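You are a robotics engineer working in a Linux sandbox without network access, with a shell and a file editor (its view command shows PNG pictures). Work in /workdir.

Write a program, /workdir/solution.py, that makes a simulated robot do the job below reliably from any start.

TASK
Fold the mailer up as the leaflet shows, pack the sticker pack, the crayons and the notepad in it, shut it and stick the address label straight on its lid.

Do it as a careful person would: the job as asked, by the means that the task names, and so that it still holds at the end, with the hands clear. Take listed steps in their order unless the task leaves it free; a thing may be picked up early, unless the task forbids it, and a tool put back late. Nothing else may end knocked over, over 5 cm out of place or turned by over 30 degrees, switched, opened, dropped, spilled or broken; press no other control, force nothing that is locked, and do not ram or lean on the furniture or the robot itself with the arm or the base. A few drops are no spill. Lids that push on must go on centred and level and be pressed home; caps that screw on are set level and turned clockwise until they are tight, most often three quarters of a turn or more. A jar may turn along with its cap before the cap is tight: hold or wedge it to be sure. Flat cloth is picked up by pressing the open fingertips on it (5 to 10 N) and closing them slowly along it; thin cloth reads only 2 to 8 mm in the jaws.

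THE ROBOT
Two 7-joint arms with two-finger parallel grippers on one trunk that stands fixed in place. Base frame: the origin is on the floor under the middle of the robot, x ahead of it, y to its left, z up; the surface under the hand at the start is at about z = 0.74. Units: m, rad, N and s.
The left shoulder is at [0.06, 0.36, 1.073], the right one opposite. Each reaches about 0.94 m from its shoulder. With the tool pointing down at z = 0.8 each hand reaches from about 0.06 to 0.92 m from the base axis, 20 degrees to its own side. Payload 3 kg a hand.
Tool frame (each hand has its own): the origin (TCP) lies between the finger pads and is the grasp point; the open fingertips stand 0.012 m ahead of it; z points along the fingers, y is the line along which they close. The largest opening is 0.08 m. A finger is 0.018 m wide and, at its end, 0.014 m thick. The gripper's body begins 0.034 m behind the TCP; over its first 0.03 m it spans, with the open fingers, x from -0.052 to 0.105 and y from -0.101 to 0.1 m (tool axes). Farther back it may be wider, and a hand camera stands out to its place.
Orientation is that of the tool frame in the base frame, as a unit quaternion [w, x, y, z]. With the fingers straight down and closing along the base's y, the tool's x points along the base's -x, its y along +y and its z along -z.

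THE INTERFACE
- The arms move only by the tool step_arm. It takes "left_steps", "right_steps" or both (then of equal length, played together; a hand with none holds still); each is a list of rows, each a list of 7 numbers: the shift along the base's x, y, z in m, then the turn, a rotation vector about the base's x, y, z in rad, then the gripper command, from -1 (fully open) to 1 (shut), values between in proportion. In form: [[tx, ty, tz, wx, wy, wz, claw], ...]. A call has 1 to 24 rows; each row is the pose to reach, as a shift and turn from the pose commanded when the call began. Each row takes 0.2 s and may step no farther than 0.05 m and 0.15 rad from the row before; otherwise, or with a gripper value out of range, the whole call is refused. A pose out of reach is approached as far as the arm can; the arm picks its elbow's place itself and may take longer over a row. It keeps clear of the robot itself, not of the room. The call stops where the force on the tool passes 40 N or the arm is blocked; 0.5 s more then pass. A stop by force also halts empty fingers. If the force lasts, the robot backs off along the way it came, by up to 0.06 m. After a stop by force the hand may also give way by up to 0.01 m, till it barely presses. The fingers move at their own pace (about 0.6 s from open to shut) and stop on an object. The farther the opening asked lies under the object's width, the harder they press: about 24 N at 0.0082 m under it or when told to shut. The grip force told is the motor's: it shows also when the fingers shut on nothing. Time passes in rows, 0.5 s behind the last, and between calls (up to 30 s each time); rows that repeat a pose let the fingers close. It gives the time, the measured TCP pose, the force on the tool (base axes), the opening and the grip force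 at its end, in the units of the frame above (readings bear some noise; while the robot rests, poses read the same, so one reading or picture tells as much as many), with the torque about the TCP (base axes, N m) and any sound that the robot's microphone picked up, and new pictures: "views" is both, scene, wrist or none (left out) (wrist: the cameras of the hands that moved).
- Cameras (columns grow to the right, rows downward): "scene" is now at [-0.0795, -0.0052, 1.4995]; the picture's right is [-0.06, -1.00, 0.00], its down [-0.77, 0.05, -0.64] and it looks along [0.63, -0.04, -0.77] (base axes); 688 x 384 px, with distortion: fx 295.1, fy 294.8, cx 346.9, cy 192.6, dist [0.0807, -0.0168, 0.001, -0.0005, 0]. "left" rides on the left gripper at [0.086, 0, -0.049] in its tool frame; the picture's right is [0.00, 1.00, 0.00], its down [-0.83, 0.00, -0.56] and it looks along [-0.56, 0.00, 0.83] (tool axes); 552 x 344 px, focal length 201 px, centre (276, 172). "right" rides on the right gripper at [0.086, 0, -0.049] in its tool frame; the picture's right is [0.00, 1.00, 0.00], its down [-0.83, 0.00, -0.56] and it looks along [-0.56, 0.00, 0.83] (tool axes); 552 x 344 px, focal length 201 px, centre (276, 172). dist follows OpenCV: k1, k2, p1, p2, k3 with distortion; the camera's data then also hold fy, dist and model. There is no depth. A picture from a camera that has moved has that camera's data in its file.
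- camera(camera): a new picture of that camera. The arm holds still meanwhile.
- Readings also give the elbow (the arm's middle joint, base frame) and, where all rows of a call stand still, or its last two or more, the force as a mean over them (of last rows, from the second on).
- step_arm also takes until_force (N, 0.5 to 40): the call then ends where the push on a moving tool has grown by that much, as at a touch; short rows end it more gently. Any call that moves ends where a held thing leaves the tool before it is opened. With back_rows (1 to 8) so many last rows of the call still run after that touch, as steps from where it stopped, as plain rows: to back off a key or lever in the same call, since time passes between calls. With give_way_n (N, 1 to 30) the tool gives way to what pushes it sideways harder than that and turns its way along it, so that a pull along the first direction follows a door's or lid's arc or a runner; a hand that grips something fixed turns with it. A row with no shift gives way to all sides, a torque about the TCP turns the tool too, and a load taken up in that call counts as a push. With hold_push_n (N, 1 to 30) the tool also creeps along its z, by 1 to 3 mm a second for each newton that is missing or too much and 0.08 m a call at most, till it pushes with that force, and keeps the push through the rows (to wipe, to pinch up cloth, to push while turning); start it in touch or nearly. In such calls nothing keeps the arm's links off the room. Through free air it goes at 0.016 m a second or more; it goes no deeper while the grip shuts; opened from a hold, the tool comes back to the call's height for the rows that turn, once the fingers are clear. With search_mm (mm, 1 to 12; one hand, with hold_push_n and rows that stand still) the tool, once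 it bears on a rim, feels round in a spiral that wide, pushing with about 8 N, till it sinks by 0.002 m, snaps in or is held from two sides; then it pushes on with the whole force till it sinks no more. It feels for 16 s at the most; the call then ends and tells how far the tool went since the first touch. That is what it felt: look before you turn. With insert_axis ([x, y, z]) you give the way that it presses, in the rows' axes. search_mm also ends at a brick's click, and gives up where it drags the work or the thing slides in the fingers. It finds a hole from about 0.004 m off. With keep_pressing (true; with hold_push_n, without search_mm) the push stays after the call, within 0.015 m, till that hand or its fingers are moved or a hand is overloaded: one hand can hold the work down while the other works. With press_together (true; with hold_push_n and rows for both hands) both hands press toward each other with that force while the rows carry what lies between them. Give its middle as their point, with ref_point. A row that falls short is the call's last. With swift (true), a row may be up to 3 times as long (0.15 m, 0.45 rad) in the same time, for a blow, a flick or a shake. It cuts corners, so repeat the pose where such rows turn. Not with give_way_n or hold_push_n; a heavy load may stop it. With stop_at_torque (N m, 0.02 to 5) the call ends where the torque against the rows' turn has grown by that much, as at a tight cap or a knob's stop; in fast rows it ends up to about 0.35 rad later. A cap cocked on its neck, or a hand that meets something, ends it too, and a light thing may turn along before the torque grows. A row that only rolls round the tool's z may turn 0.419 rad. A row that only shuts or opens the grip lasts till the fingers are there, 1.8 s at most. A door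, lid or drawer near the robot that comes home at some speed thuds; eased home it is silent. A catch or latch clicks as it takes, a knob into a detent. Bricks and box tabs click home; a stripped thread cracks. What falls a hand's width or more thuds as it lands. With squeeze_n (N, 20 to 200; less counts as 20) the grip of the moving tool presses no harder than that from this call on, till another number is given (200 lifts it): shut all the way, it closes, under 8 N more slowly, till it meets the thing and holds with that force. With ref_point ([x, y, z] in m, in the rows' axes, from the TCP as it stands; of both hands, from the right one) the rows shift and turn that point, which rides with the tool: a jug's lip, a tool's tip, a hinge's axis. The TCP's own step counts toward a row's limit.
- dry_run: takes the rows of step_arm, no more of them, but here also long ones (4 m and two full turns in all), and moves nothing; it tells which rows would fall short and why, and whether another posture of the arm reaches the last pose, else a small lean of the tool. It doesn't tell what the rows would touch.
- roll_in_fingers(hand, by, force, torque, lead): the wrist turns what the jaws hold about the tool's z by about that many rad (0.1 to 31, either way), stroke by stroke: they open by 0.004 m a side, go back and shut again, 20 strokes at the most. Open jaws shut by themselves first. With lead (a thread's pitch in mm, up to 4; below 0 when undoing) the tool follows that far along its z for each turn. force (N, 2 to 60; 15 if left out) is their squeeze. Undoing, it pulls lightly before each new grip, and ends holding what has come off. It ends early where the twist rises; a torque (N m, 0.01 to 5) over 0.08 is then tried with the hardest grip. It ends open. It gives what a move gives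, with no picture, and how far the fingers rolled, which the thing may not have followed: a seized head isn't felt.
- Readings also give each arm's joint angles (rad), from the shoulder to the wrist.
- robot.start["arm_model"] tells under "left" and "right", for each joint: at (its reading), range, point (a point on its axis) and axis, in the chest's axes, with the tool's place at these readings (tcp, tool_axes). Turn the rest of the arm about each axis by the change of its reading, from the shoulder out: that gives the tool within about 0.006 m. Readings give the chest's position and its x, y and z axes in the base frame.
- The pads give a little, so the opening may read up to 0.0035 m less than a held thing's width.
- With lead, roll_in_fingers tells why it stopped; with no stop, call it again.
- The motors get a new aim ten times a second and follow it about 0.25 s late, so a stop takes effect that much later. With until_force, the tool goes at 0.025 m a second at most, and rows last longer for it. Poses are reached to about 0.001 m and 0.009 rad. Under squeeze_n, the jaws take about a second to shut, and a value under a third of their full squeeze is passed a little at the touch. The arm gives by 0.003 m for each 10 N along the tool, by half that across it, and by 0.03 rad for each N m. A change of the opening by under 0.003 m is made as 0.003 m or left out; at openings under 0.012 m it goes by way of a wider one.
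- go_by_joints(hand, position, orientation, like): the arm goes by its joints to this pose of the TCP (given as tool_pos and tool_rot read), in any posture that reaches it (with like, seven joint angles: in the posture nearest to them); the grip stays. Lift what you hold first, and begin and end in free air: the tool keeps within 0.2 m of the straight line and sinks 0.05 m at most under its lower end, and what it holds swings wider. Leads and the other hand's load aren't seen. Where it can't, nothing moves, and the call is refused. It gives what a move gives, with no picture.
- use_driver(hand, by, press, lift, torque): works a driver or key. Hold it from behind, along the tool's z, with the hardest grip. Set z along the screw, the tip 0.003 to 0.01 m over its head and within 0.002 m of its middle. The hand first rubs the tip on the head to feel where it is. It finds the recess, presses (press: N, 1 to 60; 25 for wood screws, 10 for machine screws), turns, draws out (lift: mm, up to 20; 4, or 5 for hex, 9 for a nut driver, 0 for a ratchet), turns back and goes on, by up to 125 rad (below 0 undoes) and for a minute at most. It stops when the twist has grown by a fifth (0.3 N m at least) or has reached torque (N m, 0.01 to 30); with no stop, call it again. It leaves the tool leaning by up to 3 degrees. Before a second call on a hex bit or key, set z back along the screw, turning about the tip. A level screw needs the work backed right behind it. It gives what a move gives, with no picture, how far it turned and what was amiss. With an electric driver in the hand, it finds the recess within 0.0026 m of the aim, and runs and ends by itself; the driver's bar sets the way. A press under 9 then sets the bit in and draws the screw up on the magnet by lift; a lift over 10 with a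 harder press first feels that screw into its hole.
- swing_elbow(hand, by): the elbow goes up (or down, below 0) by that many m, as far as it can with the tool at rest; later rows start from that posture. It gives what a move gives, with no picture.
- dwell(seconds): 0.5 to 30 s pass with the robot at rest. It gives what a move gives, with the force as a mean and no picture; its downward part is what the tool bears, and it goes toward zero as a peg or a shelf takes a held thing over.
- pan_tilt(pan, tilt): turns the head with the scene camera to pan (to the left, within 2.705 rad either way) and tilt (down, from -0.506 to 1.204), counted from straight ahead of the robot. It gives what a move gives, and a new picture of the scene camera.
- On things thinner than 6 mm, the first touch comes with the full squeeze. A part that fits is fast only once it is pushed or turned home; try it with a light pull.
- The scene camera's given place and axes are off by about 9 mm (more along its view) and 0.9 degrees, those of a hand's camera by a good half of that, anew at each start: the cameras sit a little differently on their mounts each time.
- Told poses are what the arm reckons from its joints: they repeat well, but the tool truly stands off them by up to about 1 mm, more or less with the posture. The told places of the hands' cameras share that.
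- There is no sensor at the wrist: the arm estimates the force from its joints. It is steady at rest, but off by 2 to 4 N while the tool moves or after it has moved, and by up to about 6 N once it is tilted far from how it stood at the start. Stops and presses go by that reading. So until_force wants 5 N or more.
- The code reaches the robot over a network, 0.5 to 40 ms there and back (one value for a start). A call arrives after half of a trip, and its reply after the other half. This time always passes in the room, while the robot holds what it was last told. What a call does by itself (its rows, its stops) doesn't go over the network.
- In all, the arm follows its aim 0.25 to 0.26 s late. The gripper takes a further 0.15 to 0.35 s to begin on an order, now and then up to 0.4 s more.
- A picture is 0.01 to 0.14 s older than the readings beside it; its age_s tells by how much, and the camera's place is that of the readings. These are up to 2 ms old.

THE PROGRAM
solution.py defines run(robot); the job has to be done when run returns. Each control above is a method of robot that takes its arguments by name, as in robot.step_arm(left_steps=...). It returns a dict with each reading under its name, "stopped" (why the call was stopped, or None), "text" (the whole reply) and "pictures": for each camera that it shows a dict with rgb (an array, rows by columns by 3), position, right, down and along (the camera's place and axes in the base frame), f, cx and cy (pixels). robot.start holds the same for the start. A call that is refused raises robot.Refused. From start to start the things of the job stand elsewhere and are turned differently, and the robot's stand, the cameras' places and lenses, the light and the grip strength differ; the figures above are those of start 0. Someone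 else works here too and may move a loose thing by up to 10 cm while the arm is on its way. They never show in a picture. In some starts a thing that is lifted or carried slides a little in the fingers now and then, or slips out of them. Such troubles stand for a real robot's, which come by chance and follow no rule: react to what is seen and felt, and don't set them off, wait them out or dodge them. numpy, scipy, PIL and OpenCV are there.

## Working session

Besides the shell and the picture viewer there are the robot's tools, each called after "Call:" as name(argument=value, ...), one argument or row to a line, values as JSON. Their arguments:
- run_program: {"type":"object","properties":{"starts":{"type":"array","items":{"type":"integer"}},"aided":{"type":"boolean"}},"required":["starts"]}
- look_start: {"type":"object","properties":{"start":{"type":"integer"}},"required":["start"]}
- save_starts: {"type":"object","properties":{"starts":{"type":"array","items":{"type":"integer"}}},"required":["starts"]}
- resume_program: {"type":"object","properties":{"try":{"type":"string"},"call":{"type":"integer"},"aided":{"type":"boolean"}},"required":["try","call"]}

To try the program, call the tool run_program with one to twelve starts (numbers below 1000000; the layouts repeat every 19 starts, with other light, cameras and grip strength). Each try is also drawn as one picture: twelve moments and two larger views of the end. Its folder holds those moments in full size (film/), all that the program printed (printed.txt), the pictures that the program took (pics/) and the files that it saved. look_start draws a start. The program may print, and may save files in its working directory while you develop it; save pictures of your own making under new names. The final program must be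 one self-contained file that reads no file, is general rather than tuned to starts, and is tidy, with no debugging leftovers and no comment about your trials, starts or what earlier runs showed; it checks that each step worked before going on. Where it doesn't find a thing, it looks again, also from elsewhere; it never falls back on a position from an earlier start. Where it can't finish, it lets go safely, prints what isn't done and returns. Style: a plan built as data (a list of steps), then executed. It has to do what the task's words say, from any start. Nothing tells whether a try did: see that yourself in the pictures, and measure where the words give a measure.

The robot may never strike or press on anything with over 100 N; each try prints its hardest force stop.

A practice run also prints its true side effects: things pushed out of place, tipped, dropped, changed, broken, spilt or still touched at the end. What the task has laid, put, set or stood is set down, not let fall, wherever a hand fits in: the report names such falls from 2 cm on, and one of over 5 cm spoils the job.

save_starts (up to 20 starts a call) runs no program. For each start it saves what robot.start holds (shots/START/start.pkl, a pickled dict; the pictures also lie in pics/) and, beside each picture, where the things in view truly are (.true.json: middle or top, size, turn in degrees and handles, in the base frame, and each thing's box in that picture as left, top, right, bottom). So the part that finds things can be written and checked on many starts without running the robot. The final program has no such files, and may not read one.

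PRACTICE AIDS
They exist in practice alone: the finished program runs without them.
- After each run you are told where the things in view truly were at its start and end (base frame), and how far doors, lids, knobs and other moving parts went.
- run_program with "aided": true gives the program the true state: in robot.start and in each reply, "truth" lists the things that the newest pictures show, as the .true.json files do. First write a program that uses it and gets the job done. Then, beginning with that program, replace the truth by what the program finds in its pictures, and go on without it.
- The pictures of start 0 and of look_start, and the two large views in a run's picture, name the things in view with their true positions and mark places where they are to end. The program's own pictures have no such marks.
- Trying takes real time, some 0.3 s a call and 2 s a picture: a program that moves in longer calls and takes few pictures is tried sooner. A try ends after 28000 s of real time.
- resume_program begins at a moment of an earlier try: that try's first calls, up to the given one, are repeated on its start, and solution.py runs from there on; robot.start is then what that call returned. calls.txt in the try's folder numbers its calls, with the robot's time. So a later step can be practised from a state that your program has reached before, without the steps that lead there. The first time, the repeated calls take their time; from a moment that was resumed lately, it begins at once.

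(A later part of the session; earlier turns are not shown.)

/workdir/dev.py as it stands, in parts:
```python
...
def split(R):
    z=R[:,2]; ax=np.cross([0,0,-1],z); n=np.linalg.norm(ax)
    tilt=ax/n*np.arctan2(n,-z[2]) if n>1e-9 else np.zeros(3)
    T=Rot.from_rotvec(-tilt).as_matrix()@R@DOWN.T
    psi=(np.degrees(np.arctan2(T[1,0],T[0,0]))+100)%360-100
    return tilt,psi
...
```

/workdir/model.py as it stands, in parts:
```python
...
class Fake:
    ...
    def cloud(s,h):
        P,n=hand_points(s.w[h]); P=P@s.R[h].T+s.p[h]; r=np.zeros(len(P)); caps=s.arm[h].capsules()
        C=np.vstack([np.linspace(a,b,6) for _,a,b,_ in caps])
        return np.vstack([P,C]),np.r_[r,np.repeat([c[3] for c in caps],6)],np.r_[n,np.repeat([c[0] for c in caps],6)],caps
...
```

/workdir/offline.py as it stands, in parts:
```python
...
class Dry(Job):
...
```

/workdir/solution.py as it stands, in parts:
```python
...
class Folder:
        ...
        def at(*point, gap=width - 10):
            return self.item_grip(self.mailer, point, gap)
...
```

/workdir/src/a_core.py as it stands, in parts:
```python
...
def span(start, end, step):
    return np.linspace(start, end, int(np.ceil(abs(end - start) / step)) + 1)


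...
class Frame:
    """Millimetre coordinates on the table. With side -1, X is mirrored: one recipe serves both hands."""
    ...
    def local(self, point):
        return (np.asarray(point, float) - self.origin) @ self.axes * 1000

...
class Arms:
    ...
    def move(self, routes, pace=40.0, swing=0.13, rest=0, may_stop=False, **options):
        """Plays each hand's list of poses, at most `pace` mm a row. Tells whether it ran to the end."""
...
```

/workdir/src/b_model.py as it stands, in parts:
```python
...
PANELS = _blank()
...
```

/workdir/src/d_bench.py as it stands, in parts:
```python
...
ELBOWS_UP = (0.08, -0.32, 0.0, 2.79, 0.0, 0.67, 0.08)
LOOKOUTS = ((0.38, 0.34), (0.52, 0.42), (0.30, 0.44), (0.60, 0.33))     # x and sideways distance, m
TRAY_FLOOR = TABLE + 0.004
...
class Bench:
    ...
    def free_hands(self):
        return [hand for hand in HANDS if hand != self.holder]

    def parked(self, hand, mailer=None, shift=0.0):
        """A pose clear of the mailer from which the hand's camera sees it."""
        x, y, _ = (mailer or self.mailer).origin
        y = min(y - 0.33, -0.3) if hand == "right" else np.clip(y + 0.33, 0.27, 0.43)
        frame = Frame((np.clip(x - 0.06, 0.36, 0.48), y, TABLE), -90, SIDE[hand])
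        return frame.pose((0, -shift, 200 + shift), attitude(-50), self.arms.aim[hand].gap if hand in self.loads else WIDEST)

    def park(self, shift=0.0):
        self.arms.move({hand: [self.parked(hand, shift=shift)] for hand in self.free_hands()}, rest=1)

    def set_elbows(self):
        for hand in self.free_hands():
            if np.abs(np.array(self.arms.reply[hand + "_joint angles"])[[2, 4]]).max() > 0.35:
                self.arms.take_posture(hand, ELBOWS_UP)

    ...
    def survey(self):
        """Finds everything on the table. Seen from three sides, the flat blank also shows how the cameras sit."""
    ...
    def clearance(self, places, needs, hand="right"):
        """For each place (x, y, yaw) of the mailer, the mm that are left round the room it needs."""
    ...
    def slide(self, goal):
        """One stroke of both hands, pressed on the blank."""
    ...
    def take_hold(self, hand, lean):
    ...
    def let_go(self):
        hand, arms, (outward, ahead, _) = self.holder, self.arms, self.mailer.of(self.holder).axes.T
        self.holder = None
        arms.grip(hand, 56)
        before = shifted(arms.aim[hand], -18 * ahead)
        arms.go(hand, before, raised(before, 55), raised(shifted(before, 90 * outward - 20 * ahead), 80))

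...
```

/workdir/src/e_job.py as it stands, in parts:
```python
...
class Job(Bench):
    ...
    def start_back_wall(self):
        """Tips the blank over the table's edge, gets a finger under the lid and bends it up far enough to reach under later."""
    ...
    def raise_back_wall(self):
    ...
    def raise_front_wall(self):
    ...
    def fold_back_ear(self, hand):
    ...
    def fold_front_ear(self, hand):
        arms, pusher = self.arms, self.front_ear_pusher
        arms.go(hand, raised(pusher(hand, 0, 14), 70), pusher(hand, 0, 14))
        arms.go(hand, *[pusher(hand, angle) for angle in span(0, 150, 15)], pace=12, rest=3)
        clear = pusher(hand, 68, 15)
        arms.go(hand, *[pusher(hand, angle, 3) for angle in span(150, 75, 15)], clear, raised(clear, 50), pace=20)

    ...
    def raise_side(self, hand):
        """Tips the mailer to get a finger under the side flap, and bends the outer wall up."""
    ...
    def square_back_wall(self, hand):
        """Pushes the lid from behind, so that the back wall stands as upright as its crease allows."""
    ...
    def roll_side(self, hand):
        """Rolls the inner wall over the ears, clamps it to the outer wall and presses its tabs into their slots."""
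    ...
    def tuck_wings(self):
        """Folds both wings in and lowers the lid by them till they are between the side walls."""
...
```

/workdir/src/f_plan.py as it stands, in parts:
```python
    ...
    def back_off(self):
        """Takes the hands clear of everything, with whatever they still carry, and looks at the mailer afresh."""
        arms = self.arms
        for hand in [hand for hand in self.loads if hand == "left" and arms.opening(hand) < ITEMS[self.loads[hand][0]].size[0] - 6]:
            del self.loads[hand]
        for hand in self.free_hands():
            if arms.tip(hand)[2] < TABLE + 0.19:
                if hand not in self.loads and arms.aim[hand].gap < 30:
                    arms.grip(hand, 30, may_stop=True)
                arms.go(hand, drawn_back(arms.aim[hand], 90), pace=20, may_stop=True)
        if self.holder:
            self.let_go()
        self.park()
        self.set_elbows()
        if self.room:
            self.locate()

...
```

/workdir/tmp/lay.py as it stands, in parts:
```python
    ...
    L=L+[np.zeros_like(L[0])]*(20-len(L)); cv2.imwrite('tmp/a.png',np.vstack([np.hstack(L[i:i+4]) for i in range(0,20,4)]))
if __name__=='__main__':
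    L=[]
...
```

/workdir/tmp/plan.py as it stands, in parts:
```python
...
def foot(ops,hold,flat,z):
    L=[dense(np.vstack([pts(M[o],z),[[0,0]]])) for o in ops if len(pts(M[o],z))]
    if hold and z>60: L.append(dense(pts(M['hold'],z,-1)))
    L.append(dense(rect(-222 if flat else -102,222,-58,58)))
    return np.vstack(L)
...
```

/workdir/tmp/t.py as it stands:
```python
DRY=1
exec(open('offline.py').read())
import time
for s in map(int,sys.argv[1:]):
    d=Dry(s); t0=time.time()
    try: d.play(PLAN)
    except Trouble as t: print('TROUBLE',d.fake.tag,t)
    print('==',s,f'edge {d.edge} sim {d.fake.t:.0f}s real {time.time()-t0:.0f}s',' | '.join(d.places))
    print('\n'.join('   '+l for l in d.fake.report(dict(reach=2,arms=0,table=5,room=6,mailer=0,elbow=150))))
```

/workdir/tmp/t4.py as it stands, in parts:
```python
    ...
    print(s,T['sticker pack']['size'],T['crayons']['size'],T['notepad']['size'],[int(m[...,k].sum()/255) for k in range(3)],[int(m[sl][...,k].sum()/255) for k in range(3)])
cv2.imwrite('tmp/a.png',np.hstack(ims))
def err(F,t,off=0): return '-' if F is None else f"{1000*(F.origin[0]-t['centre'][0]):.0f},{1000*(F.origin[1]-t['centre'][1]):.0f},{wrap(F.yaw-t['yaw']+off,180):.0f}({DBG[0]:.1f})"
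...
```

```bash
cd /workdir && sed -i 's/np.clip(x - 0.06, 0.36, 0.48)/np.clip(x - 0.05, 0.42, 0.48)/; s/LOOKOUTS = ((0.38, 0.34), (0.52, 0.42), (0.30, 0.44), (0.60, 0.33))/LOOKOUTS = ((0.40, 0.34), (0.52, 0.42), (0.42, 0.47), (0.60, 0.33))/' src/d_bench.py && (python3 tmp/t.py 0 1 2 3 4 5 6 7 8 > tmp/o_a.txt & python3 tmp/t.py 9 10 11 12 13 14 15 16 17 18 > tmp/o_b.txt; wait); cat tmp/o_a.txt tmp/o_b.txt | grep -v 'finger/tray)$' | grep -v -E '^   [0-9]+(>[a-z_]+)?: (table 5 \(. slab\)|mailer -[0-9] \([a-z /]*\))$'
```

```text
== 0 edge 0.29 sim 503s real 11s 0.38,-0.04,0 | 0.46,-0.03,5 | 0.44,-0.03,10 | 0.46,0.00,5 | 0.47,0.00,0 | 0.45,-0.11,-20
   1: room 0 (l slab/tray)
   2: reach 1 (l j4), mailer -1 (l slab/m left front ear)
   3: reach 1 (l j3), mailer -36 (r l7/m tuck flap)
   4>take_hold: reach 0 (l j4), elbow 147 ()
   5>locate: elbow 60 ()
   5>fold_back_ear: reach 1 (l j3), arms -13 (bar/cap)
   7>roll_side: arms -13 (bar/bar), mailer -1 (r slab/m right inner wall)
   9>locate: elbow 149 ()
   12>locate: reach 0 (r j4)
== 1 edge 0.44 sim 464s real 13s 0.53,0.03,0 | 0.52,0.00,0 | 0.52,0.00,0 | 0.52,0.00,0 | 0.52,0.07,5 | 0.52,0.00,0
   1>slide: room -14 (r cam/feeder)
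   3: room -13 (r slab/feeder), mailer -35 (r l7/m tuck flap)
   5>locate: reach -59 (l j5)
   5>fold_front_ear: reach 0 (l j6), mailer -3 (l cap/m tuck flap)
   6>locate: reach -59 (l j5)
   6>raise_side: reach -51 (l j5), elbow 82 ()
   6>square_back_wall: reach -79 (l j5), elbow 128 ()
   6>roll_side: reach -62 (l j5), mailer -48 (l cap/m tuck flap)
   7>locate: reach -59 (l j5)
   7>take_hold: reach -52 (l j5), mailer -15 (l cap/m tuck flap)
   7>carry: reach -22 (l j6)
   7>raise_side: reach -19 (l j6), arms -14 (cap/slab), mailer -24 (l cap/m tuck flap)
   7>roll_side: arms -21 (cap/slab), mailer -1 (r slab/m right inner wall)
   8>carry: reach -22 (l j6)
   8>locate: reach -59 (l j5)
   8>let_go: reach -31 (l j6), mailer -18 (l cap/m tuck flap)
   9: reach -48 (l j5), mailer -31 (l cap/m tuck flap)
   9>locate: reach -59 (l j5)
   10: reach -44 (l j5), mailer -27 (l cap/m tuck flap)
   10>locate: reach -59 (l j5)
   11: reach -77 (l j5), mailer -15 (l cap/m tuck flap)
   11>locate: reach -59 (l j5)
   12: reach -78 (l j6), elbow 94 ()
   12>locate: reach -71 (l j5), elbow 112 ()
== 2 edge 0.29 sim 507s real 13s 0.38,0.00,0 | 0.43,-0.01,-20 | 0.47,-0.02,-15 | 0.44,0.00,15 | 0.47,0.05,-5 | 0.43,-0.03,-20
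   2: reach 0 (l j4), mailer -1 (r box/m back wall)
   2>locate: reach -65 (l j5)
   3: reach -50 (l j5), arms -52 (cap/slab), room 1 (r slab/feeder), mailer -36 (r l7/m tuck flap)
   3>locate: reach -50 (l j5)
   4>take_hold: reach -39 (l j5), elbow 123 ()
   4>carry: reach -19 (l j6)
   4>locate: reach -49 (r j5)
   4>fold_back_ear: reach 1 (r j5), mailer -1 (r box/m lid)
   5>let_go: reach -55 (l j6), elbow 95 ()
   5>locate: reach -73 (l j5), elbow 104 ()
   5>take_hold: reach -30 (r j5)
   5>carry: reach -73 (l j5)
   5>fold_back_ear: reach -135 (l j6), room 0 (l cam/tray), mailer -0 (l cam/m front wall)
   5>fold_front_ear: reach -6 (l j5)
   6>carry: reach -50 (l j5)
   6>locate: reach -50 (l j5)
   6>raise_side: reach -36 (l j5), elbow 91 ()
   9>locate: elbow 118 ()
   10>locate: elbow 137 ()
   11>locate: elbow 121 ()
   12>locate: reach -49 (r j5)
== 3 edge 0.34 sim 523s real 13s 0.43,0.04,58 | 0.43,0.04,0 | 0.45,0.04,-5 | 0.47,0.00,0 | 0.47,0.00,0 | 0.47,0.08,5 | 0.45,0.01,-5
   1>slide: room 2 (r cam/feeder)
   2: reach 0 (l j4), mailer -1 (l slab/m front wall)
   2>locate: reach -53 (l j5)
   3: reach -42 (l j5), arms -48 (cap/slab), room -6 (r slab/feeder), mailer -36 (r l7/m tuck flap)
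   3>locate: reach -49 (l j5)
   4>take_hold: reach -42 (l j5), elbow 63 ()
   4>carry: elbow 147 ()
   5>let_go: reach -12 (l j6), elbow 54 ()
   5>locate: reach -65 (l j5), elbow 68 ()
   5>carry: reach -65 (l j5)
   5>fold_back_ear: reach -80 (l j6), mailer -1 (l cam/m front wall), elbow 129 ()
   6>locate: elbow 141 ()
   7>roll_side: arms -3 (bar/bar), mailer -1 (r slab/m right inner wall)
   9>locate: elbow 102 ()
   10>locate: elbow 132 ()
   11>locate: elbow 102 ()
== 4 edge 0.29 sim 514s real 12s 0.38,-0.04,0 | 0.47,0.00,0 | 0.46,-0.03,5 | 0.47,0.00,0 | 0.47,0.00,0 | 0.47,-0.07,-10
   2: reach 2 (l j4), mailer -1 (r box/m back wall)
   3: reach 1 (l j3), arms -1 (bar/bar), mailer -36 (r l7/m tuck flap)
   4>take_hold: reach 0 (l j4), elbow 146 ()
   5>let_go: elbow 147 ()
   5>locate: elbow 126 ()
   5>fold_back_ear: arms -12 (bar/cap), mailer -1 (l cam/m front wall)
   7>roll_side: arms -17 (bar/bar), mailer -1 (r slab/m right inner wall)
   9: reach 1 (l j3), mailer -1 (l slab/m left front ear)
   10: reach 0 (l j3), mailer -1 (l slab/m right front ear)
== 5 edge 0.24 sim 525s real 13s 0.33,-0.10,0 | 0.41,-0.16,-25 | 0.44,-0.18,-20 | 0.40,-0.11,15 | 0.46,-0.06,-10 | 0.42,-0.15,-25
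   1>slide: room -13 (r cam/feeder)
   1: reach 0 (r j4)
   3: reach 1 (l j3), mailer -36 (r l7/m tuck flap)
   3>locate: elbow 149 ()
   4>take_hold: reach -7 (l j6)
   4>carry: reach 1 (l j6)
   4>locate: reach 0 (r j4)
   4>fold_back_ear: reach 0 (r j5), room -6 (r slab/feeder), mailer -1 (r box/m lid)
   4>fold_front_ear: reach -49 (r j1)
   5>take_hold: reach -80 (r j1)
   5>fold_back_ear: room -19 (l slab/leaflet), mailer -1 (l cam/m front wall)
   6>raise_side: reach -48 (l j6)
   6>square_back_wall: reach -2 (l j6), elbow 133 ()
   11: reach 0 (l j3)
   12: reach 0 (r j4), room 0 (l slab/leaflet)
   12>locate: reach -59 (r j6)
== 6 edge 0.34 sim 458s real 10s 0.43,-0.04,0 | 0.47,0.00,0 | 0.47,0.00,0 | 0.47,0.00,0 | 0.47,0.01,0 | 0.47,-0.05,-5
   3: room 4 (r slab/feeder), mailer -36 (r l7/m tuck flap)
   10>pick_item: room -15 (l slab/leaflet)
== 7 edge 0.34 sim 466s real 12s 0.43,-0.09,0 | 0.44,-0.11,-10 | 0.43,-0.18,-10 | 0.43,-0.11,5 | 0.47,0.00,0 | 0.44,-0.11,-10
   3: room -15 (r slab/feeder), mailer -36 (r l7/m tuck flap)
   4>fold_back_ear: reach 1 (r j5), mailer -6 (r cap/m tuck flap)
   4>fold_front_ear: reach 0 (r j4)
   5>locate: reach -52 (l j5)
   5>take_hold: reach 0 (r j4)
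   5>fold_front_ear: reach -28 (l j5)
   6>carry: reach -52 (l j5)
   6>locate: reach -52 (l j5)
   6>raise_side: reach -38 (l j5), table 5 (l slab)
   12>locate: reach 2 (r j4)
== 8 edge 0.34 sim 502s real 11s 0.43,-0.08,0 | 0.43,-0.08,-5 | 0.48,-0.14,0 | 0.46,-0.08,10 | 0.47,0.00,0 | 0.47,-0.08,0
   3: mailer -35 (r l7/m tuck flap)
   4>fold_back_ear: reach 1 (r j5), mailer -6 (r cap/m tuck flap)
   4>fold_front_ear: reach 0 (r j4)
   5>locate: elbow 148 ()
   5>take_hold: reach 0 (r j4)
   6>raise_side: table 5 (l slab), room -9 (l upper/wall), elbow 97 ()
   6>square_back_wall: room -8 (l elbow/wall), elbow 84 ()
   11>locate: elbow 138 ()
== 9 edge 0.29 sim 501s real 12s 0.38,-0.04,0 | 0.45,0.01,5 | 0.46,-0.08,-5 | 0.46,-0.04,5 | 0.46,0.01,0 | 0.47,-0.01,0
   1>slide: room -12 (r cam/feeder)
   3: reach 1 (l j3), arms -5 (bar/bar), room -15 (r slab/feeder), mailer -36 (r l7/m tuck flap)
   4>take_hold: reach 0 (l j4), elbow 147 ()
   5>locate: reach -60 (l j6), elbow 97 ()
   5>carry: reach -60 (l j6)
   5>fold_back_ear: reach -54 (l j6), mailer -1 (l cam/m front wall)
   6>raise_side: elbow 149 ()
   7>roll_side: arms -20 (bar/bar), mailer -1 (r slab/m right inner wall)
   9>locate: elbow 102 ()
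   10: reach 0 (l j3), mailer -1 (l slab/m right wall top)
   10>locate: elbow 130 ()
   11: reach 1 (l j3)
   11>locate: elbow 111 ()
   12: reach -12 (r j1)
== 10 edge 0.34 sim 444s real 13s 0.43,-0.09,0 | 0.45,-0.09,0 | 0.47,-0.14,-5 | 0.47,-0.10,10 | 0.47,0.00,0 | 0.47,-0.11,0
   3: mailer -36 (r l7/m tuck flap)
   5>locate: reach -52 (l j5)
   5>fold_front_ear: reach -24 (l j5)
   6>carry: reach -52 (l j5)
   6>locate: reach -52 (l j5)
   6>raise_side: reach -38 (l j5)
   6>square_back_wall: reach -11 (l j5), elbow 134 ()
   6>roll_side: reach -54 (l j5), mailer -49 (l cap/m tuck flap)
   7>locate: reach -52 (l j5)
   7>take_hold: reach -45 (l j5), mailer -10 (l cap/m tuck flap)
   7>carry: reach -31 (l j5)
   7>raise_side: reach -19 (l j6), arms -12 (cap/slab), mailer -24 (l cap/m tuck flap)
   7>roll_side: arms -20 (cap/slab), mailer -1 (r slab/m right inner wall)
   8>carry: reach -34 (l j5)
   8>locate: reach -52 (l j5)
   8>let_go: reach -44 (l j5), mailer -15 (l cap/m tuck flap)
   9: reach -42 (l j5), mailer -28 (l cap/m tuck flap)
   9>locate: reach -52 (l j5)
   10: reach -71 (l j5), mailer -16 (l cap/m tuck flap)
   10>locate: reach -52 (l j5)
   11: reach -42 (l j5), mailer -13 (l cap/m tuck flap)
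   11>locate: reach -52 (l j5)
   12: reach -50 (l j5)
   12>locate: reach -52 (l j5)
== 11 edge 0.34 sim 517s real 11s 0.43,-0.04,0 | 0.47,0.00,0 | 0.47,0.00,5 | 0.47,0.00,0 | 0.47,0.00,0 | 0.46,-0.07,-10
   3: mailer -35 (r l7/m tuck flap)
   5>locate: elbow 129 ()
   5>fold_back_ear: arms -13 (bar/cap), mailer -0 (l cam/m front wall)
   7>roll_side: arms -18 (bar/bar), mailer -1 (r slab/m right inner wall)
== 12 edge 0.34 sim 557s real 12s 0.43,-0.09,0 | 0.45,-0.10,-5 | 0.47,-0.14,-5 | 0.45,-0.09,15 | 0.47,0.00,0 | 0.47,-0.08,0
   3: room -4 (r slab/feeder), mailer -36 (r l7/m tuck flap)
   4>fold_front_ear: reach 1 (r j4)
   5>locate: elbow 142 ()
   5>take_hold: reach 0 (r j4)
   6>locate: elbow 148 ()
   6>raise_side: reach -13 (l j6), elbow 130 ()
   6>square_back_wall: elbow 139 ()
== 13 edge 0.39 sim 522s real 13s 0.48,-0.04,0 | 0.47,-0.03,0 | 0.47,-0.12,5 | 0.47,-0.03,5 | 0.47,0.00,0 | 0.47,-0.10,-5
   3: mailer -36 (r l7/m tuck flap)
   5>locate: elbow 131 ()
   5>carry: reach -7 (r j6)
   6>carry: reach -7 (r j6)
   6>raise_side: reach 1 (r j6)
   7>let_go: reach -15 (r j6)
   7>locate: reach -65 (r j5)
   7>carry: reach -65 (r j5)
   7>raise_side: reach -42 (r j5), table 5 (r slab)
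   7>roll_side: reach -77 (r j1), mailer -24 (r cap/m tuck flap)
   8>carry: reach -53 (r j6)
   8>locate: reach -53 (r j6)
   9>locate: reach -53 (r j6)
   10>locate: reach -53 (r j6)
   11>locate: reach -53 (r j6)
   12: reach -73 (r j6)
   12>locate: reach -53 (r j7)
== 14 edge 0.29 sim 506s real 13s 0.38,-0.04,0 | 0.42,-0.09,-15 | 0.46,-0.08,-10 | 0.41,-0.12,5 | 0.47,0.04,0 | 0.43,-0.07,-15
   2: reach 1 (l j4), mailer -1 (r box/m back wall)
   3: reach 1 (l j3), arms -16 (bar/bar), room -32 (r slab/feeder), mailer -36 (r l7/m tuck flap)
   4>take_hold: reach 0 (l j4), elbow 146 ()
   4>locate: reach 1 (r j4)
   4>fold_back_ear: reach 0 (r j5), room -11 (r slab/feeder), mailer -1 (r box/m lid)
   4>fold_front_ear: reach 0 (r j4)
   5>locate: elbow 145 ()
   5>take_hold: reach -17 (r j4)
   6>raise_side: reach 0 (l j6), elbow 113 ()
   6>square_back_wall: elbow 115 ()
   7>let_go: reach 1 (r j6)
   7>locate: reach -56 (r j6)
   7>carry: reach -56 (r j6)
   7>raise_side: reach -49 (r j6)
   7>roll_side: reach -349 (r j7), mailer -1 (r slab/m right inner wall)
   9>locate: elbow 148 ()
   12>locate: reach 0 (r j4)
== 15 edge 0.24 sim 573s real 12s 0.33,-0.05,0 | 0.43,-0.10,-15 | 0.47,-0.17,-15 | 0.44,-0.12,15 | 0.46,0.00,-5 | 0.44,-0.09,-15
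   1>slide: room -0 (r slab/feeder)
   1: reach 0 (r j4), room 2 (l slab/tray)
   3: reach 1 (l j3), arms -3 (bar/bar), mailer -36 (r l7/m tuck flap)
   4>take_hold: reach -8 (l j3)
   4>locate: reach 1 (r j4)
   4>fold_back_ear: reach 0 (r j5), mailer -2 (r cap/m tuck flap)
   4>fold_front_ear: reach 0 (r j4)
   5>take_hold: reach -12 (r j4)
   5>fold_back_ear: room -29 (l slab/leaflet), mailer -1 (l cam/m front wall)
   6>carry: reach 0 (r j6)
   6>locate: elbow 147 ()
   6>raise_side: reach -31 (l j6)
   7>let_go: reach -31 (r j5)
   7>locate: reach -53 (r j7)
   7>carry: reach -53 (r j7)
   7>raise_side: reach -45 (r j7)
   7>roll_side: reach -90 (r j6), mailer -1 (r slab/m right inner wall)
== 16 edge 0.29 sim 479s real 12s 0.38,-0.12,0 | 0.47,-0.10,-25 | 0.47,-0.13,-5 | 0.45,-0.11,25 | 0.47,-0.01,0 | 0.42,-0.14,-10
   1>slide: room 1 (r cam/feeder)
   1: reach 0 (r j4)
   3: room -0 (r slab/feeder), mailer -36 (r l7/m tuck flap)
   4>fold_back_ear: reach 0 (r j5), mailer -1 (r box/m lid)
   4>fold_front_ear: reach 0 (r j4)
   5>take_hold: reach 0 (r j4)
   5>fold_back_ear: room 2 (l cam/tray), mailer -0 (l cam/m front wall)
   6>raise_side: reach -77 (l j6)
   6>square_back_wall: reach -13 (l j1)
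   6>roll_side: mailer -1 (l slab/m left inner wall), elbow 140 ()
   12: reach 0 (r j4)
   12>locate: reach 1 (r j4)
== 17 edge 0.29 sim 488s real 10s 0.38,-0.04,0 | 0.47,-0.02,5 | 0.45,-0.06,10 | 0.47,-0.02,5 | 0.47,0.00,0 | 0.47,-0.07,-5
   1>slide: room -4 (r cam/feeder)
   3: reach 1 (l j3), mailer -36 (r l7/m tuck flap)
   4>take_hold: reach 0 (l j4), elbow 147 ()
   5>locate: elbow 120 ()
   5>fold_back_ear: reach 1 (l j3), mailer -1 (l cam/m front wall)
   11>locate: elbow 148 ()
== 18 edge 0.39 sim 441s real 10s 0.48,-0.05,0 | 0.47,-0.03,5 | 0.47,-0.13,5 | 0.47,-0.07,5 | 0.47,0.00,0 | 0.47,-0.07,-5
   3: mailer -35 (r l7/m tuck flap)
   5>fold_back_ear: reach 1 (l j6), arms -1 (cap/cap), mailer -1 (l cam/m front wall)
```

```bash
cd /workdir && python3 - <<'E'
p='src/d_bench.py'; s=open(p).read()
s=s.replace("""        self.arms.move({hand: [self.parked(hand, shift=shift)] for hand in self.free_hands()}, rest=1)
""","""        self.arms.move({hand: [self.parked(hand, shift=shift)] for hand in self.free_hands()}, rest=1)
        self.set_elbows()
""")
open(p,'w').write(s)
p='src/f_plan.py'; s=open(p).read()
s=s.replace("""        self.park()
        self.set_elbows()
""","""        self.park()
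""")
open(p,'w').write(s)
E
cat > tmp/foot.py <<'E'
DRY=1
exec(open('offline.py').read())
import pickle
import matplotlib; matplotlib.use('Agg'); import matplotlib.pyplot as plt
G=np.arange(-500,501,10)
def sweep(fn,bends,**kw):
    d=Dry(0); d.survey(); d.mailer=Frame([.45,0,.74],-90); d.bends=dict(bends); d.park(); H=np.full((101,101),999.)
    d.bring_to_edge=lambda *a:None; d.locate=lambda *a:None
    def check(moved):
        for h in moved:
            P,r,n,_=d.fake.cloud(h); L=d.mailer.local(P); z=L[:,2]-1000*r
            k=(z<300)&(np.abs(L[:,:2]).max(1)<495); I=np.round((L[k,:2]+500)/10).astype(int); np.minimum.at(H,(I[:,0],I[:,1]),z[k])
    d.fake.check=check
    try: fn(d)
    except Trouble as t: print(t)
    return H
B={'front wall':81,'back wall':84,'lid':9}
ops={'slide':(lambda d:d.slide(d.mailer),{}),'startbw':(lambda d:d.start_back_wall(),{}),'fw':(lambda d:d.raise_front_wall(),{'back wall':21}),'bw':(lambda d:d.raise_back_wall(),{'back wall':21}),
 'ears':(lambda d:(d.take_hold('left',35),d.fold_back_ear('right'),d.fold_front_ear('right'),d.let_go()),B),
 'side':(lambda d:(d.take_hold('left',0),d.raise_side('right'),d.square_back_wall('right'),d.roll_side('right')),B),'wings':(lambda d:d.tuck_wings(),B)}
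if __name__=='__main__':
    M={k:sweep(*f) for k,f in ops.items()}
    fig,ax=plt.subplots(2,4,figsize=(20,10))
    for (k,H),a in zip(M.items(),ax.flat):
        a.imshow(np.digitize(H,[28,83,140,300]).T,origin='lower',extent=(-505,505,-505,505),cmap='viridis'); a.set_title(k); a.set_xlim(-420,420); a.set_ylim(-300,450); a.set_xticks(range(-400,401,100)); a.grid(alpha=.4)
        for p in PANELS.values(): a.plot(*np.vstack([p.outline,p.outline[:1]]).T,c='r',lw=.6)
    plt.tight_layout(); plt.savefig('tmp/a.png',dpi=80)
E
python3 tmp/foot.py
```

```text
Traceback (most recent call last):
  File "/workdir/tmp/foot.py", line 4, in <module>
    import matplotlib; matplotlib.use('Agg'); import matplotlib.pyplot as plt
    ^^^^^^^^^^^^^^^^^
ModuleNotFoundError: No module named 'matplotlib'
```

View /workdir/tmp/a.png

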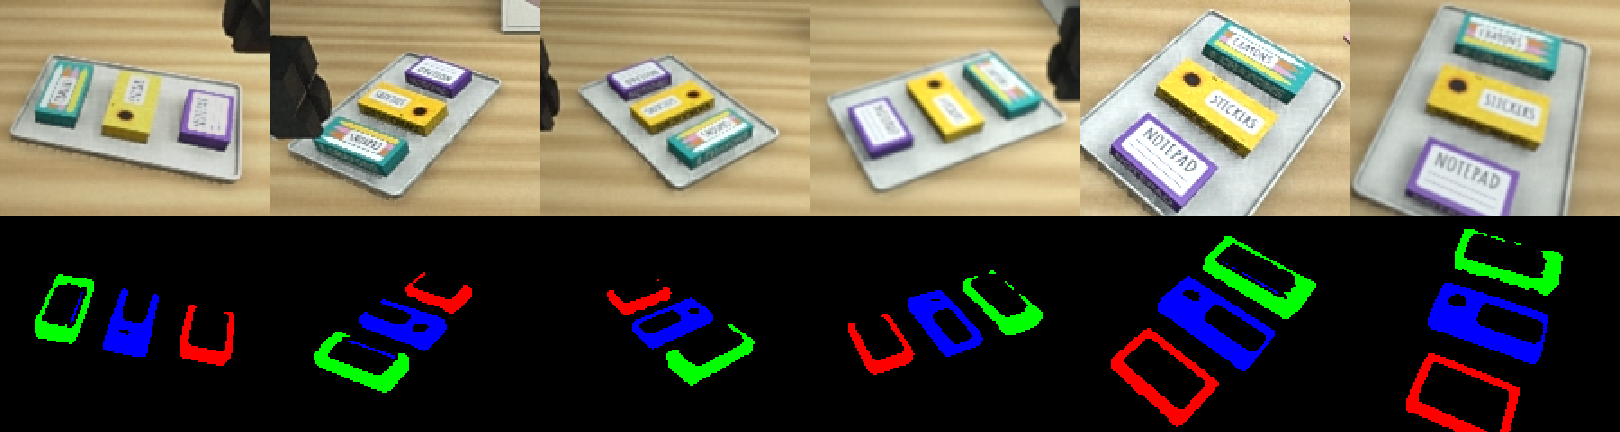

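```bash
cd /workdir && python3 - <<'E'
s=open('tmp/foot.py').read()
s=s.replace("import matplotlib; matplotlib.use('Agg'); import matplotlib.pyplot as plt\n","")
s=s[:s.index("if __name__")]+'''
def show(M):
    ims=[]
    for k,H in M.items():
        c=np.array([(0,0,200),(0,160,255),(150,220,150),(230,230,230),(255,255,255)],np.uint8)[np.digitize(H,[28,83,140,300])]
        im=np.ascontiguousarray(np.kron(c.transpose(1,0,2)[::-1],np.ones((5,5,1),np.uint8)))
        P=lambda x,y:(int((x+505)/2),int((505-y)/2))
        for g in range(-400,401,100): cv2.line(im,P(g,-500),P(g,500),(120,120,120),1); cv2.line(im,P(-500,g),P(500,g),(120,120,120),1)
        for p in PANELS.values(): cv2.polylines(im,[np.int32([P(*q) for q in p.outline])],True,(255,0,0))
        im=np.ascontiguousarray(im[40:400,50:455]); cv2.putText(im,k,(5,20),0,.7,(0,0,0),2); ims.append(im)
    while len(ims)%4: ims.append(ims[0]*0)
    cv2.imwrite('tmp/a.png',np.vstack([np.hstack(ims[i:i+4]) for i in range(0,len(ims),4)]))
if __name__=='__main__': show({k:sweep(*f) for k,f in ops.items()})
'''
open('tmp/foot.py','w').write(s)
E
python3 tmp/foot.py
```

```text
(no output)
```

View /workdir/tmp/a.png

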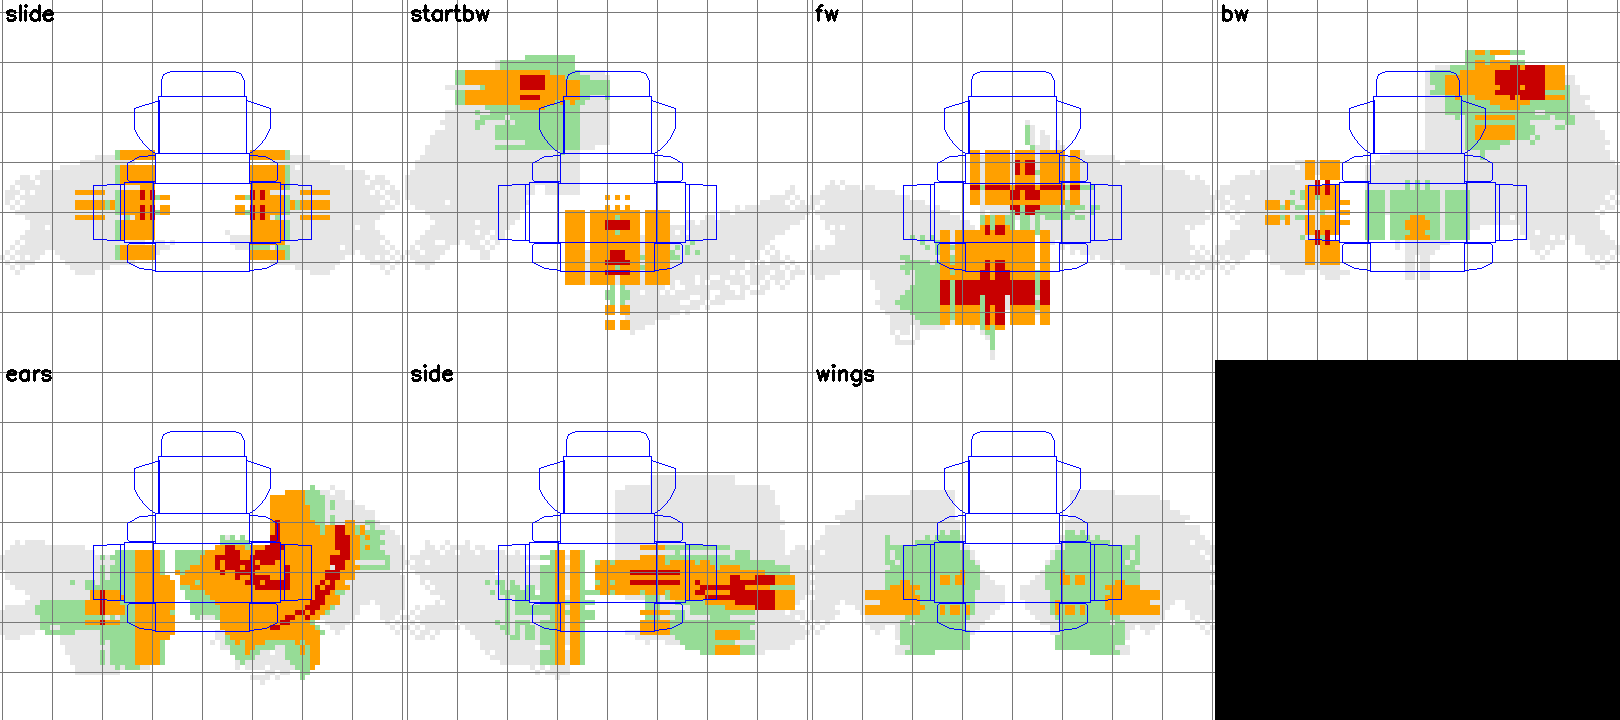

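```bash
cd /workdir && cat > tmp/t6.py <<'E'
DRY=1
exec(open('offline.py').read())
SL=[(-258,258,-15,45,True),(-178,178,-95,125,True)]
ST=[(-302,-60,222,288,True),(-178,-122,222,275,False)]
BW=[(60,297,228,298,True),(158,258,225,297,False),(120,198,145,200,True),(-308,-135,-25,25,True),(-225,-155,-105,105,True)]
for s in range(19):
    d=Dry(s); d.survey(); x=d.edge+.087; ys=span(-.26,.16,.01); P=np.array([(x,y,-90) for y in ys])
    a=d.clearance(P,BLANK+SL+ST); o=[]
    for h in ('right','left'):
        c=np.minimum(a,d.clearance(P,BW,h)); k=np.argmax(np.minimum(c,25)-10*abs(ys+.04)); o.append(f'{h} y {ys[k]:.2f} c {c[k]:.0f}')
    k=np.argmax(np.minimum(a,25)-10*abs(ys+.04))
    fd=d.obst[1][1]; tr=d.obst[0][1]
    print(s,f'edge {d.edge} only start y {ys[k]:.2f} c {a[k]:.0f} |',o,'start clearance of slide',d.clearance(np.array([[*d.mailer.origin[:2],d.mailer.yaw]]),SL).round(), 'feeder',fd[:2].round(2),'tray',tr[:2].round(2))
E
python3 tmp/t6.py
```

```text
0 edge 0.29 only start y -0.09 c 36 | ['right y -0.07 c 12', 'left y -0.15 c 9'] start clearance of slide [33.] feeder [ 0.56 -0.44] tray [0.64 0.25]
1 edge 0.44 only start y -0.04 c 26 | ['right y 0.09 c 32', 'left y -0.04 c 26'] start clearance of slide [-32.] feeder [ 0.73 -0.3 ] tray [0.7  0.45]
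2 edge 0.29 only start y -0.04 c 47 | ['right y 0.02 c 18', 'left y -0.01 c 28'] start clearance of slide [16.] feeder [ 0.54 -0.34] tray [0.5  0.37]
3 edge 0.34 only start y -0.03 c 26 | ['right y 0.06 c 4', 'left y -0.04 c 20'] start clearance of slide [52.] feeder [ 0.63 -0.29] tray [0.72 0.37]
4 edge 0.29 only start y -0.06 c 32 | ['right y -0.05 c 24', 'left y -0.14 c 28'] start clearance of slide [20.] feeder [ 0.54 -0.44] tray [0.64 0.29]
5 edge 0.24 only start y -0.13 c 31 | ['right y -0.10 c 9', 'left y -0.19 c 13'] start clearance of slide [-24.] feeder [ 0.5  -0.46] tray [0.49 0.2 ]
6 edge 0.34 only start y -0.04 c 44 | ['right y -0.01 c 13', 'left y -0.11 c 27'] start clearance of slide [84.] feeder [ 0.61 -0.39] tray [0.68 0.32]
7 edge 0.34 only start y -0.11 c 28 | ['right y -0.07 c -13', 'left y -0.16 c 4'] start clearance of slide [36.] feeder [ 0.61 -0.41] tray [0.57 0.2 ]
8 edge 0.34 only start y -0.09 c 36 | ['right y -0.09 c 34', 'left y -0.09 c 27'] start clearance of slide [39.] feeder [ 0.59 -0.46] tray [0.55 0.26]
9 edge 0.29 only start y -0.04 c 68 | ['right y 0.02 c 28', 'left y -0.04 c 50'] start clearance of slide [-29.] feeder [ 0.58 -0.38] tray [0.49 0.36]
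10 edge 0.34 only start y -0.10 c 32 | ['right y -0.08 c 11', 'left y -0.10 c 32'] start clearance of slide [72.] feeder [ 0.6  -0.47] tray [0.51 0.29]
11 edge 0.34 only start y -0.07 c 36 | ['right y -0.05 c 12', 'left y -0.13 c 13'] start clearance of slide [8.] feeder [ 0.61 -0.41] tray [0.72 0.28]
12 edge 0.34 only start y -0.09 c 28 | ['right y -0.07 c 9', 'left y -0.11 c 33'] start clearance of slide [-4.] feeder [ 0.64 -0.44] tray [0.52 0.25]
13 edge 0.39 only start y -0.07 c 26 | ['right y -0.06 c 17', 'left y -0.15 c 28'] start clearance of slide [11.] feeder [ 0.65 -0.46] tray [0.62 0.25]
14 edge 0.29 only start y -0.08 c 32 | ['right y -0.01 c -32', 'left y -0.08 c 28'] start clearance of slide [4.] feeder [ 0.58 -0.34] tray [0.49 0.3 ]
15 edge 0.24 only start y -0.08 c 25 | ['right y -0.08 c 25', 'left y -0.16 c 25'] start clearance of slide [-18.] feeder [ 0.54 -0.47] tray [0.48 0.24]
16 edge 0.29 only start y -0.13 c 32 | ['right y -0.11 c 4', 'left y -0.13 c 32'] start clearance of slide [-11.] feeder [ 0.57 -0.46] tray [0.44 0.26]
17 edge 0.29 only start y -0.04 c 32 | ['right y -0.04 c 32', 'left y -0.12 c 32'] start clearance of slide [-20.] feeder [ 0.52 -0.44] tray [0.64 0.27]
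18 edge 0.39 only start y -0.05 c 26 | ['right y -0.05 c 26', 'left y -0.05 c 26'] start clearance of slide [24.] feeder [ 0.63 -0.44] tray [0.56 0.29]
```

```bash
cd /workdir && ls runs | tail -12; ls runs/048*; sed -n '/def label_grip/,$p' tmp/d_ops_old.py | head -30; cat runs/048*/log.txt | cut -c1-220 | tail -40; cat runs/048*/calls.txt | tail -40 | cut -c1-150; python3 - <<'E'
import json,glob
for f in glob.glob('shots/0/pics/*scene.true.json'):
    d=json.load(open(f)); print(d.keys())
    for t in d['things']:
        if 'goal' in t['name'] or 'label' in t['name'] or t['name']=='mailer': print(t)
E
```

```text
045_start0
046_start0
047_start0
048_start0
049_start0
050_start0
051_start0
051_start1
051_start15
051_start3
051_start4
051_start5
calls.txt
film
film.png
log.txt
pics
printed.txt
solution.py
    def label_grip(self, frame, at, gap=0.0, slope=40.0):
        """The pose of the right hand with its pads sloping toward the label's far end and their foremost corner at `at`."""
        closing = turn((1, 0, 0), -slope) @ UP
        axes = turn(closing, 50) @ attitude(INWARD, 90 - slope, BEHIND)
        return frame.pose(at, axes, gap, (-9, 0, FINGERTIP))
      1 go_by_joints 2.4 [-0.4  0.1 -0.2  2.6  1.3  1.2 -0.5] -1 y-0.42
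1 t=2 l -711,47,158 F 0,-1,1 o80 e35 | r -6,-75,94 F -2,-3,1 o80 e42  
      2 step_arm 3.5 [-0.5  0.4 -0.2  2.6  1.4  1.2 -0.8] -3 y-0.45
2 t=4 l -711,46,158 F -1,-2,0 o80 e35 | r -6,-76,5 F -0,-1,1 o40 e45  
  #3 before: bw~0 [mailer [-331  -54  -74] yaw -14 tilt 0] [address label [0 0 0] yaw 0 tilt 0] [label feeder [  0  41 -38] yaw 0 tilt 0] | l -711,46,158 F -1,-2,0 o80 e35 | r -6,-76,5 F -0,-1,1 o40 e45 emax 0.35
      4 step_arm 5.3 [-0.4  0.4 -0.1  2.5  1.5  1.2 -0.7] -3 y-0.45
4 t=5 l -711,47,158 F -1,-1,-0 o80 e35 | r -6,-32,4 F -1,-2,1 o40 e45  
  #5 around: [mailer [-331  -54  -74] yaw -14 tilt 0] [address label [0 0 0] yaw 0 tilt 0] [label feeder [  0  41 -38] yaw 0 tilt 0] | l -711,47,158 F -1,-1,-0 o80 e35 | r -6,-32,4 F -1,-2,1 o40 e45 emax 0.35
      6 step_arm 7.2 [-0.4  0.4 -0.1  2.5  1.5  1.2 -0.7] -3 y-0.45
6 t=7 l -711,46,158 F -2,-1,0 o80 e35 | r -5,-32,10 F -0,-4,16 o3 e45  
  #7 shut: [mailer [-331  -54  -74] yaw -14 tilt 0] [address label [-1  4  7] yaw 1 tilt 0] [label feeder [  0  42 -38] yaw 0 tilt 0] | l -711,46,158 F -2,-1,0 o80 e35 | r -5,-32,10 F -0,-4,16 o3 e45 emax 0.35
      8 step_arm 8.9 [-0.4  0.4 -0.1  2.5  1.5  1.2 -0.7] -2 y-0.45
8 t=9 l -711,47,157 F -1,-1,0 o80 e35 | r -6,-29,20 F 0,-1,0 o0 e45  
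  #9 peel: [mailer [-331  -54  -74] yaw -14 tilt 0] [address label [ 0  5 12] yaw 0 tilt 9] [label feeder [  0  42 -38] yaw 0 tilt 0] | l -711,47,157 F -1,-1,0 o80 e35 | r -6,-29,20 F 0,-1,0 o0 e45 emax 0.35
      10 step_arm 10.8 [-0.4  0.3 -0.1  2.5  1.4  1.2 -0.6] -2 y-0.44
10 t=11 l -711,47,157 F -2,-1,0 o80 e35 | r -6,-23,40 F -0,-1,0 o0 e44  
  #11 peel: bw~0 [mailer [-331  -54  -74] yaw -14 tilt 0] [address label [-1  8 21] yaw 0 tilt 29] [label feeder [  0  42 -38] yaw 0 tilt 0] | l -711,47,157 F -2,-1,0 o80 e35 | r -6,-23,40 F -0,-1,0 o0 e44 emax 0.35
      12 step_arm 13.4 [-0.4  0.3 -0.1  2.5  1.4  1.2 -0.5] -2 y-0.43
12 t=13 l -711,47,158 F -2,-1,0 o80 e35 | r -5,-11,64 F -0,-1,1 o0 e43  
  #13 peel: bw~0 [mailer [-331  -54  -74] yaw -14 tilt 0] [address label [-1 15 38] yaw 0 tilt 45] [label feeder [  0  42 -38] yaw 0 tilt 0] | l -711,47,158 F -2,-1,0 o80 e35 | r -5,-11,64 F -0,-1,1 o0 e43 emax 0.35
      14 step_arm 15.5 [-0.4  0.1 -0.1  2.5  1.4  1.2 -0.5] -1 y-0.42
14 t=16 l -711,47,157 F -2,-1,0 o80 e35 | r -5,-11,104 F -2,-2,1 o0 e42  
  #15 off: bw~0 [mailer [-331  -54  -74] yaw -14 tilt 0] [address label [-1 16 78] yaw 0 tilt 45] [label feeder [  0  42 -38] yaw 0 tilt 0] | l -711,47,157 F -2,-1,0 o80 e35 | r -5,-11,104 F -2,-2,1 o0 e42 emax 0.35
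      16 step_arm 17.2 [-0.4  0.  -0.2  2.6  1.3  1.2 -0.5] -0 y-0.41
16 t=17 l -711,47,157 F -2,-2,0 o80 e35 | r -6,-65,105 F -1,-0,1 o0 e41  
  #18 off: bw~0 [mailer [-331  -54  -74] yaw -14 tilt 0] [address label [ -1 -39  78] yaw 0 tilt 46] [label feeder [  0  42 -38] yaw 0 tilt 0] | l -711,47,157 F -2,-2,0 o80 e35 | r -6,-65,105 F -1,-0,1 o0 e41 emax 0.35
{'name': 'address label', 'centre': [0.492, -0.439, 0.893], 'size': [0.06, 0.085, 0.0], 'yaw': -89.0, 'tilt': 46, 'foot_top_z': [0.863, 0.923]}
1 2.4 s go_by_joints
2 3.5 s step_arm
3 3.5 s camera
4 5.3 s step_arm
5 5.3 s camera
6 7.2 s step_arm
7 7.2 s camera
8 8.9 s step_arm
9 8.9 s camera
10 10.8 s step_arm
11 10.9 s camera
12 13.4 s step_arm
13 13.4 s camera
14 15.5 s step_arm
15 15.5 s camera
16 17.2 s step_arm
17 17.2 s camera
18 17.2 s camera
dict_keys(['time_s', 'things'])
{'name': 'mailer', 'centre': [0.471, -0.109, 0.741], 'size': [0.196, 0.118, 0.003], 'yaw': -103.0, 'tilt': 0, 'foot_top_z': [0.74, 0.743], 'box': [330, 187, 397, 226]}
{'name': 'address label', 'centre': [0.531, -0.439, 0.815], 'size': [0.06, 0.085, 0.0], 'yaw': -89.0, 'tilt': 0, 'foot_top_z': [0.815, 0.815], 'box': [456, 162, 484, 183]}
{'name': 'label feeder', 'centre': [0.572, -0.438, 0.777], 'size': [0.12, 0.118, 0.075], 'yaw': -89.0, 'tilt': 0, 'foot_top_z': [0.74, 0.815], 'box': [437, 150, 489, 190]}
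```

```bash
cd /workdir && sed -n '/^def run/,$p' runs/048*/solution.py; python3 - <<'E'
import cv2,glob,numpy as np
fs=sorted(glob.glob('runs/048*/pics/*.png')); print([f.split('/')[-1] for f in fs])
ims=[cv2.resize(cv2.imread(f)[::-1,::-1],(552,344)) for f in fs if 'right' in f][:8]
while len(ims)<8: ims.append(ims[0]*0)
cv2.imwrite('tmp/a.png',np.vstack([np.hstack(ims[:4]),np.hstack(ims[4:])])[::,::] if 0 else cv2.resize(np.vstack([np.hstack(ims[:4]),np.hstack(ims[4:])]),None,fx=.75,fy=.75))
# leaflet
import viz
best=None
for f in glob.glob('shots/*/pics/*scene.png')[:1]: pass
im=cv2.imread('shots/15/pics/000_scene.png'); cv2.imwrite('tmp/b.png',cv2.resize(im[20:190,230:470],None,fx=5,fy=5,interpolation=cv2.INTER_CUBIC))
E
ls pics; ls runs/002*/pics runs/003*/pics
```

```text
def run(robot):
    j=J(robot); j.begin(robot,0); a=j.arms; j.joints=('right',)
    j.mailer=F=Frame([.531,-.439,.815],-89); j.cams=('right',); j.watch=('address label','label feeder')
    g=lambda y,z,gap=0,x=0:j.label_grip(F,(x,y,z),gap)
    a.take_posture('right',(-.7,.3,.3,2.6,1.7,.95,-.7),g(-70,90))
    a.go('right',g(-70,0,40)); j.note('before')
    a.go('right',g(-27,0,40),pace=8); j.note('around')
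    a.go('right',g(-27,0,0),pace=8,rest=4); j.note('shut')
    a.go('right',g(-24,15,0),pace=3); j.note('peel')
    a.go('right',g(-18,35,0),pace=3); j.note('peel')
    a.go('right',g(-5,60,0),pace=3); j.note('peel')
    a.go('right',g(-5,100,0),pace=5); j.note('off')
    a.go('right',g(-60,100,0),pace=10); j.note('off',('right','scene'))
    j.log(j.T['address label'])
['000_left.png', '000_right.png', '000_scene.png', '003_right.png', '006_right.png', '008_right.png', '010_right.png', '013_right.png', '015_right.png', '017_right.png', '020_right.png', '021_scene.png']
runs/002_start0/pics:
000_left.json
000_left.png
000_right.json
000_right.png
000_scene.json
000_scene.png
002_right.json
002_right.png
002_scene.json
002_scene.png
003_right.json
003_right.png
004_right.json
004_right.png
005_right.json
005_right.png
006_right.json
006_right.png
008_right.json
008_right.png
009_right.json
009_right.png
010_right.json
010_right.png
010_scene.json
010_scene.png
011_right.json
011_right.png
011_scene.json
011_scene.png

runs/003_start0/pics:
000_left.json
000_left.png
000_right.json
000_right.png
000_scene.json
000_scene.png
002_left.json
002_left.png
005_left.json
005_left.png
008_left.json
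008_left.png
011_left.json
011_left.png
```

View /workdir/tmp/a.png

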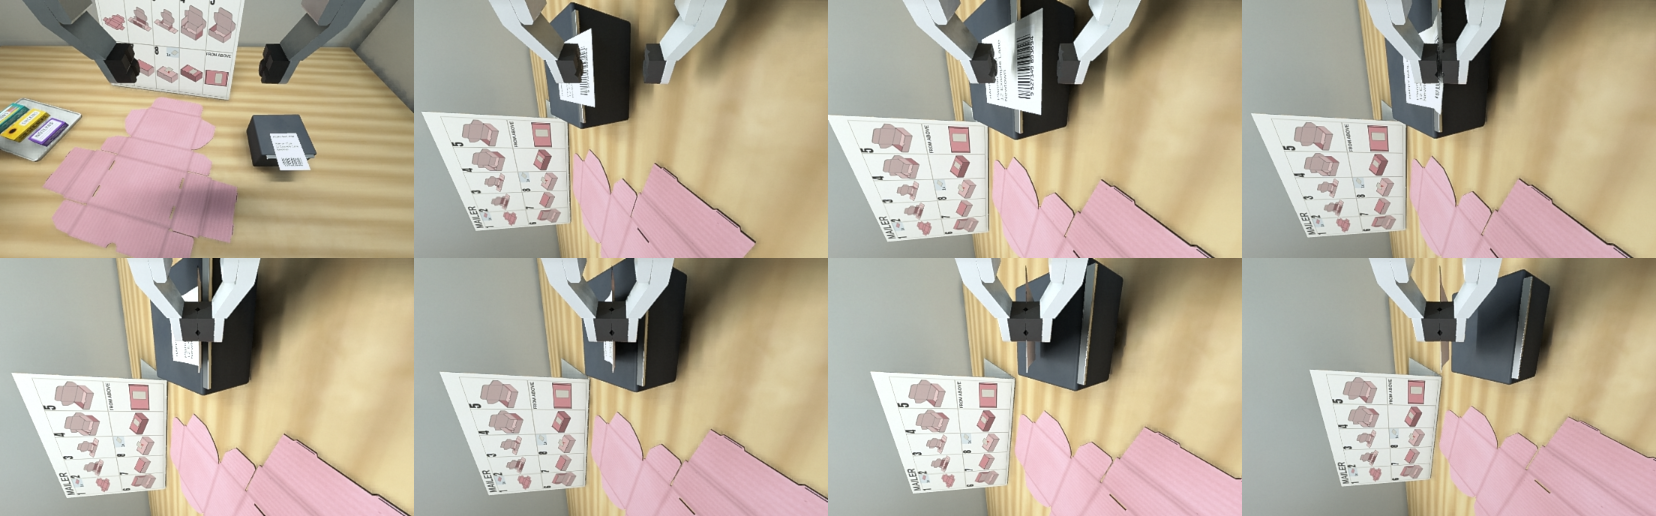

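```bash
cd /workdir && python3 - <<'E'
import cv2,glob,numpy as np
fs=sorted(glob.glob('runs/002*/pics/*right.png'))[1:]
ims=[cv2.imread(f)[::-1,::-1] for f in fs][:9]
while len(ims)<9: ims.append(ims[0]*0)
cv2.imwrite('tmp/a.png',np.vstack([np.hstack(ims[i:i+3]) for i in (0,3,6)]))
E
```

```text
(no output)
```

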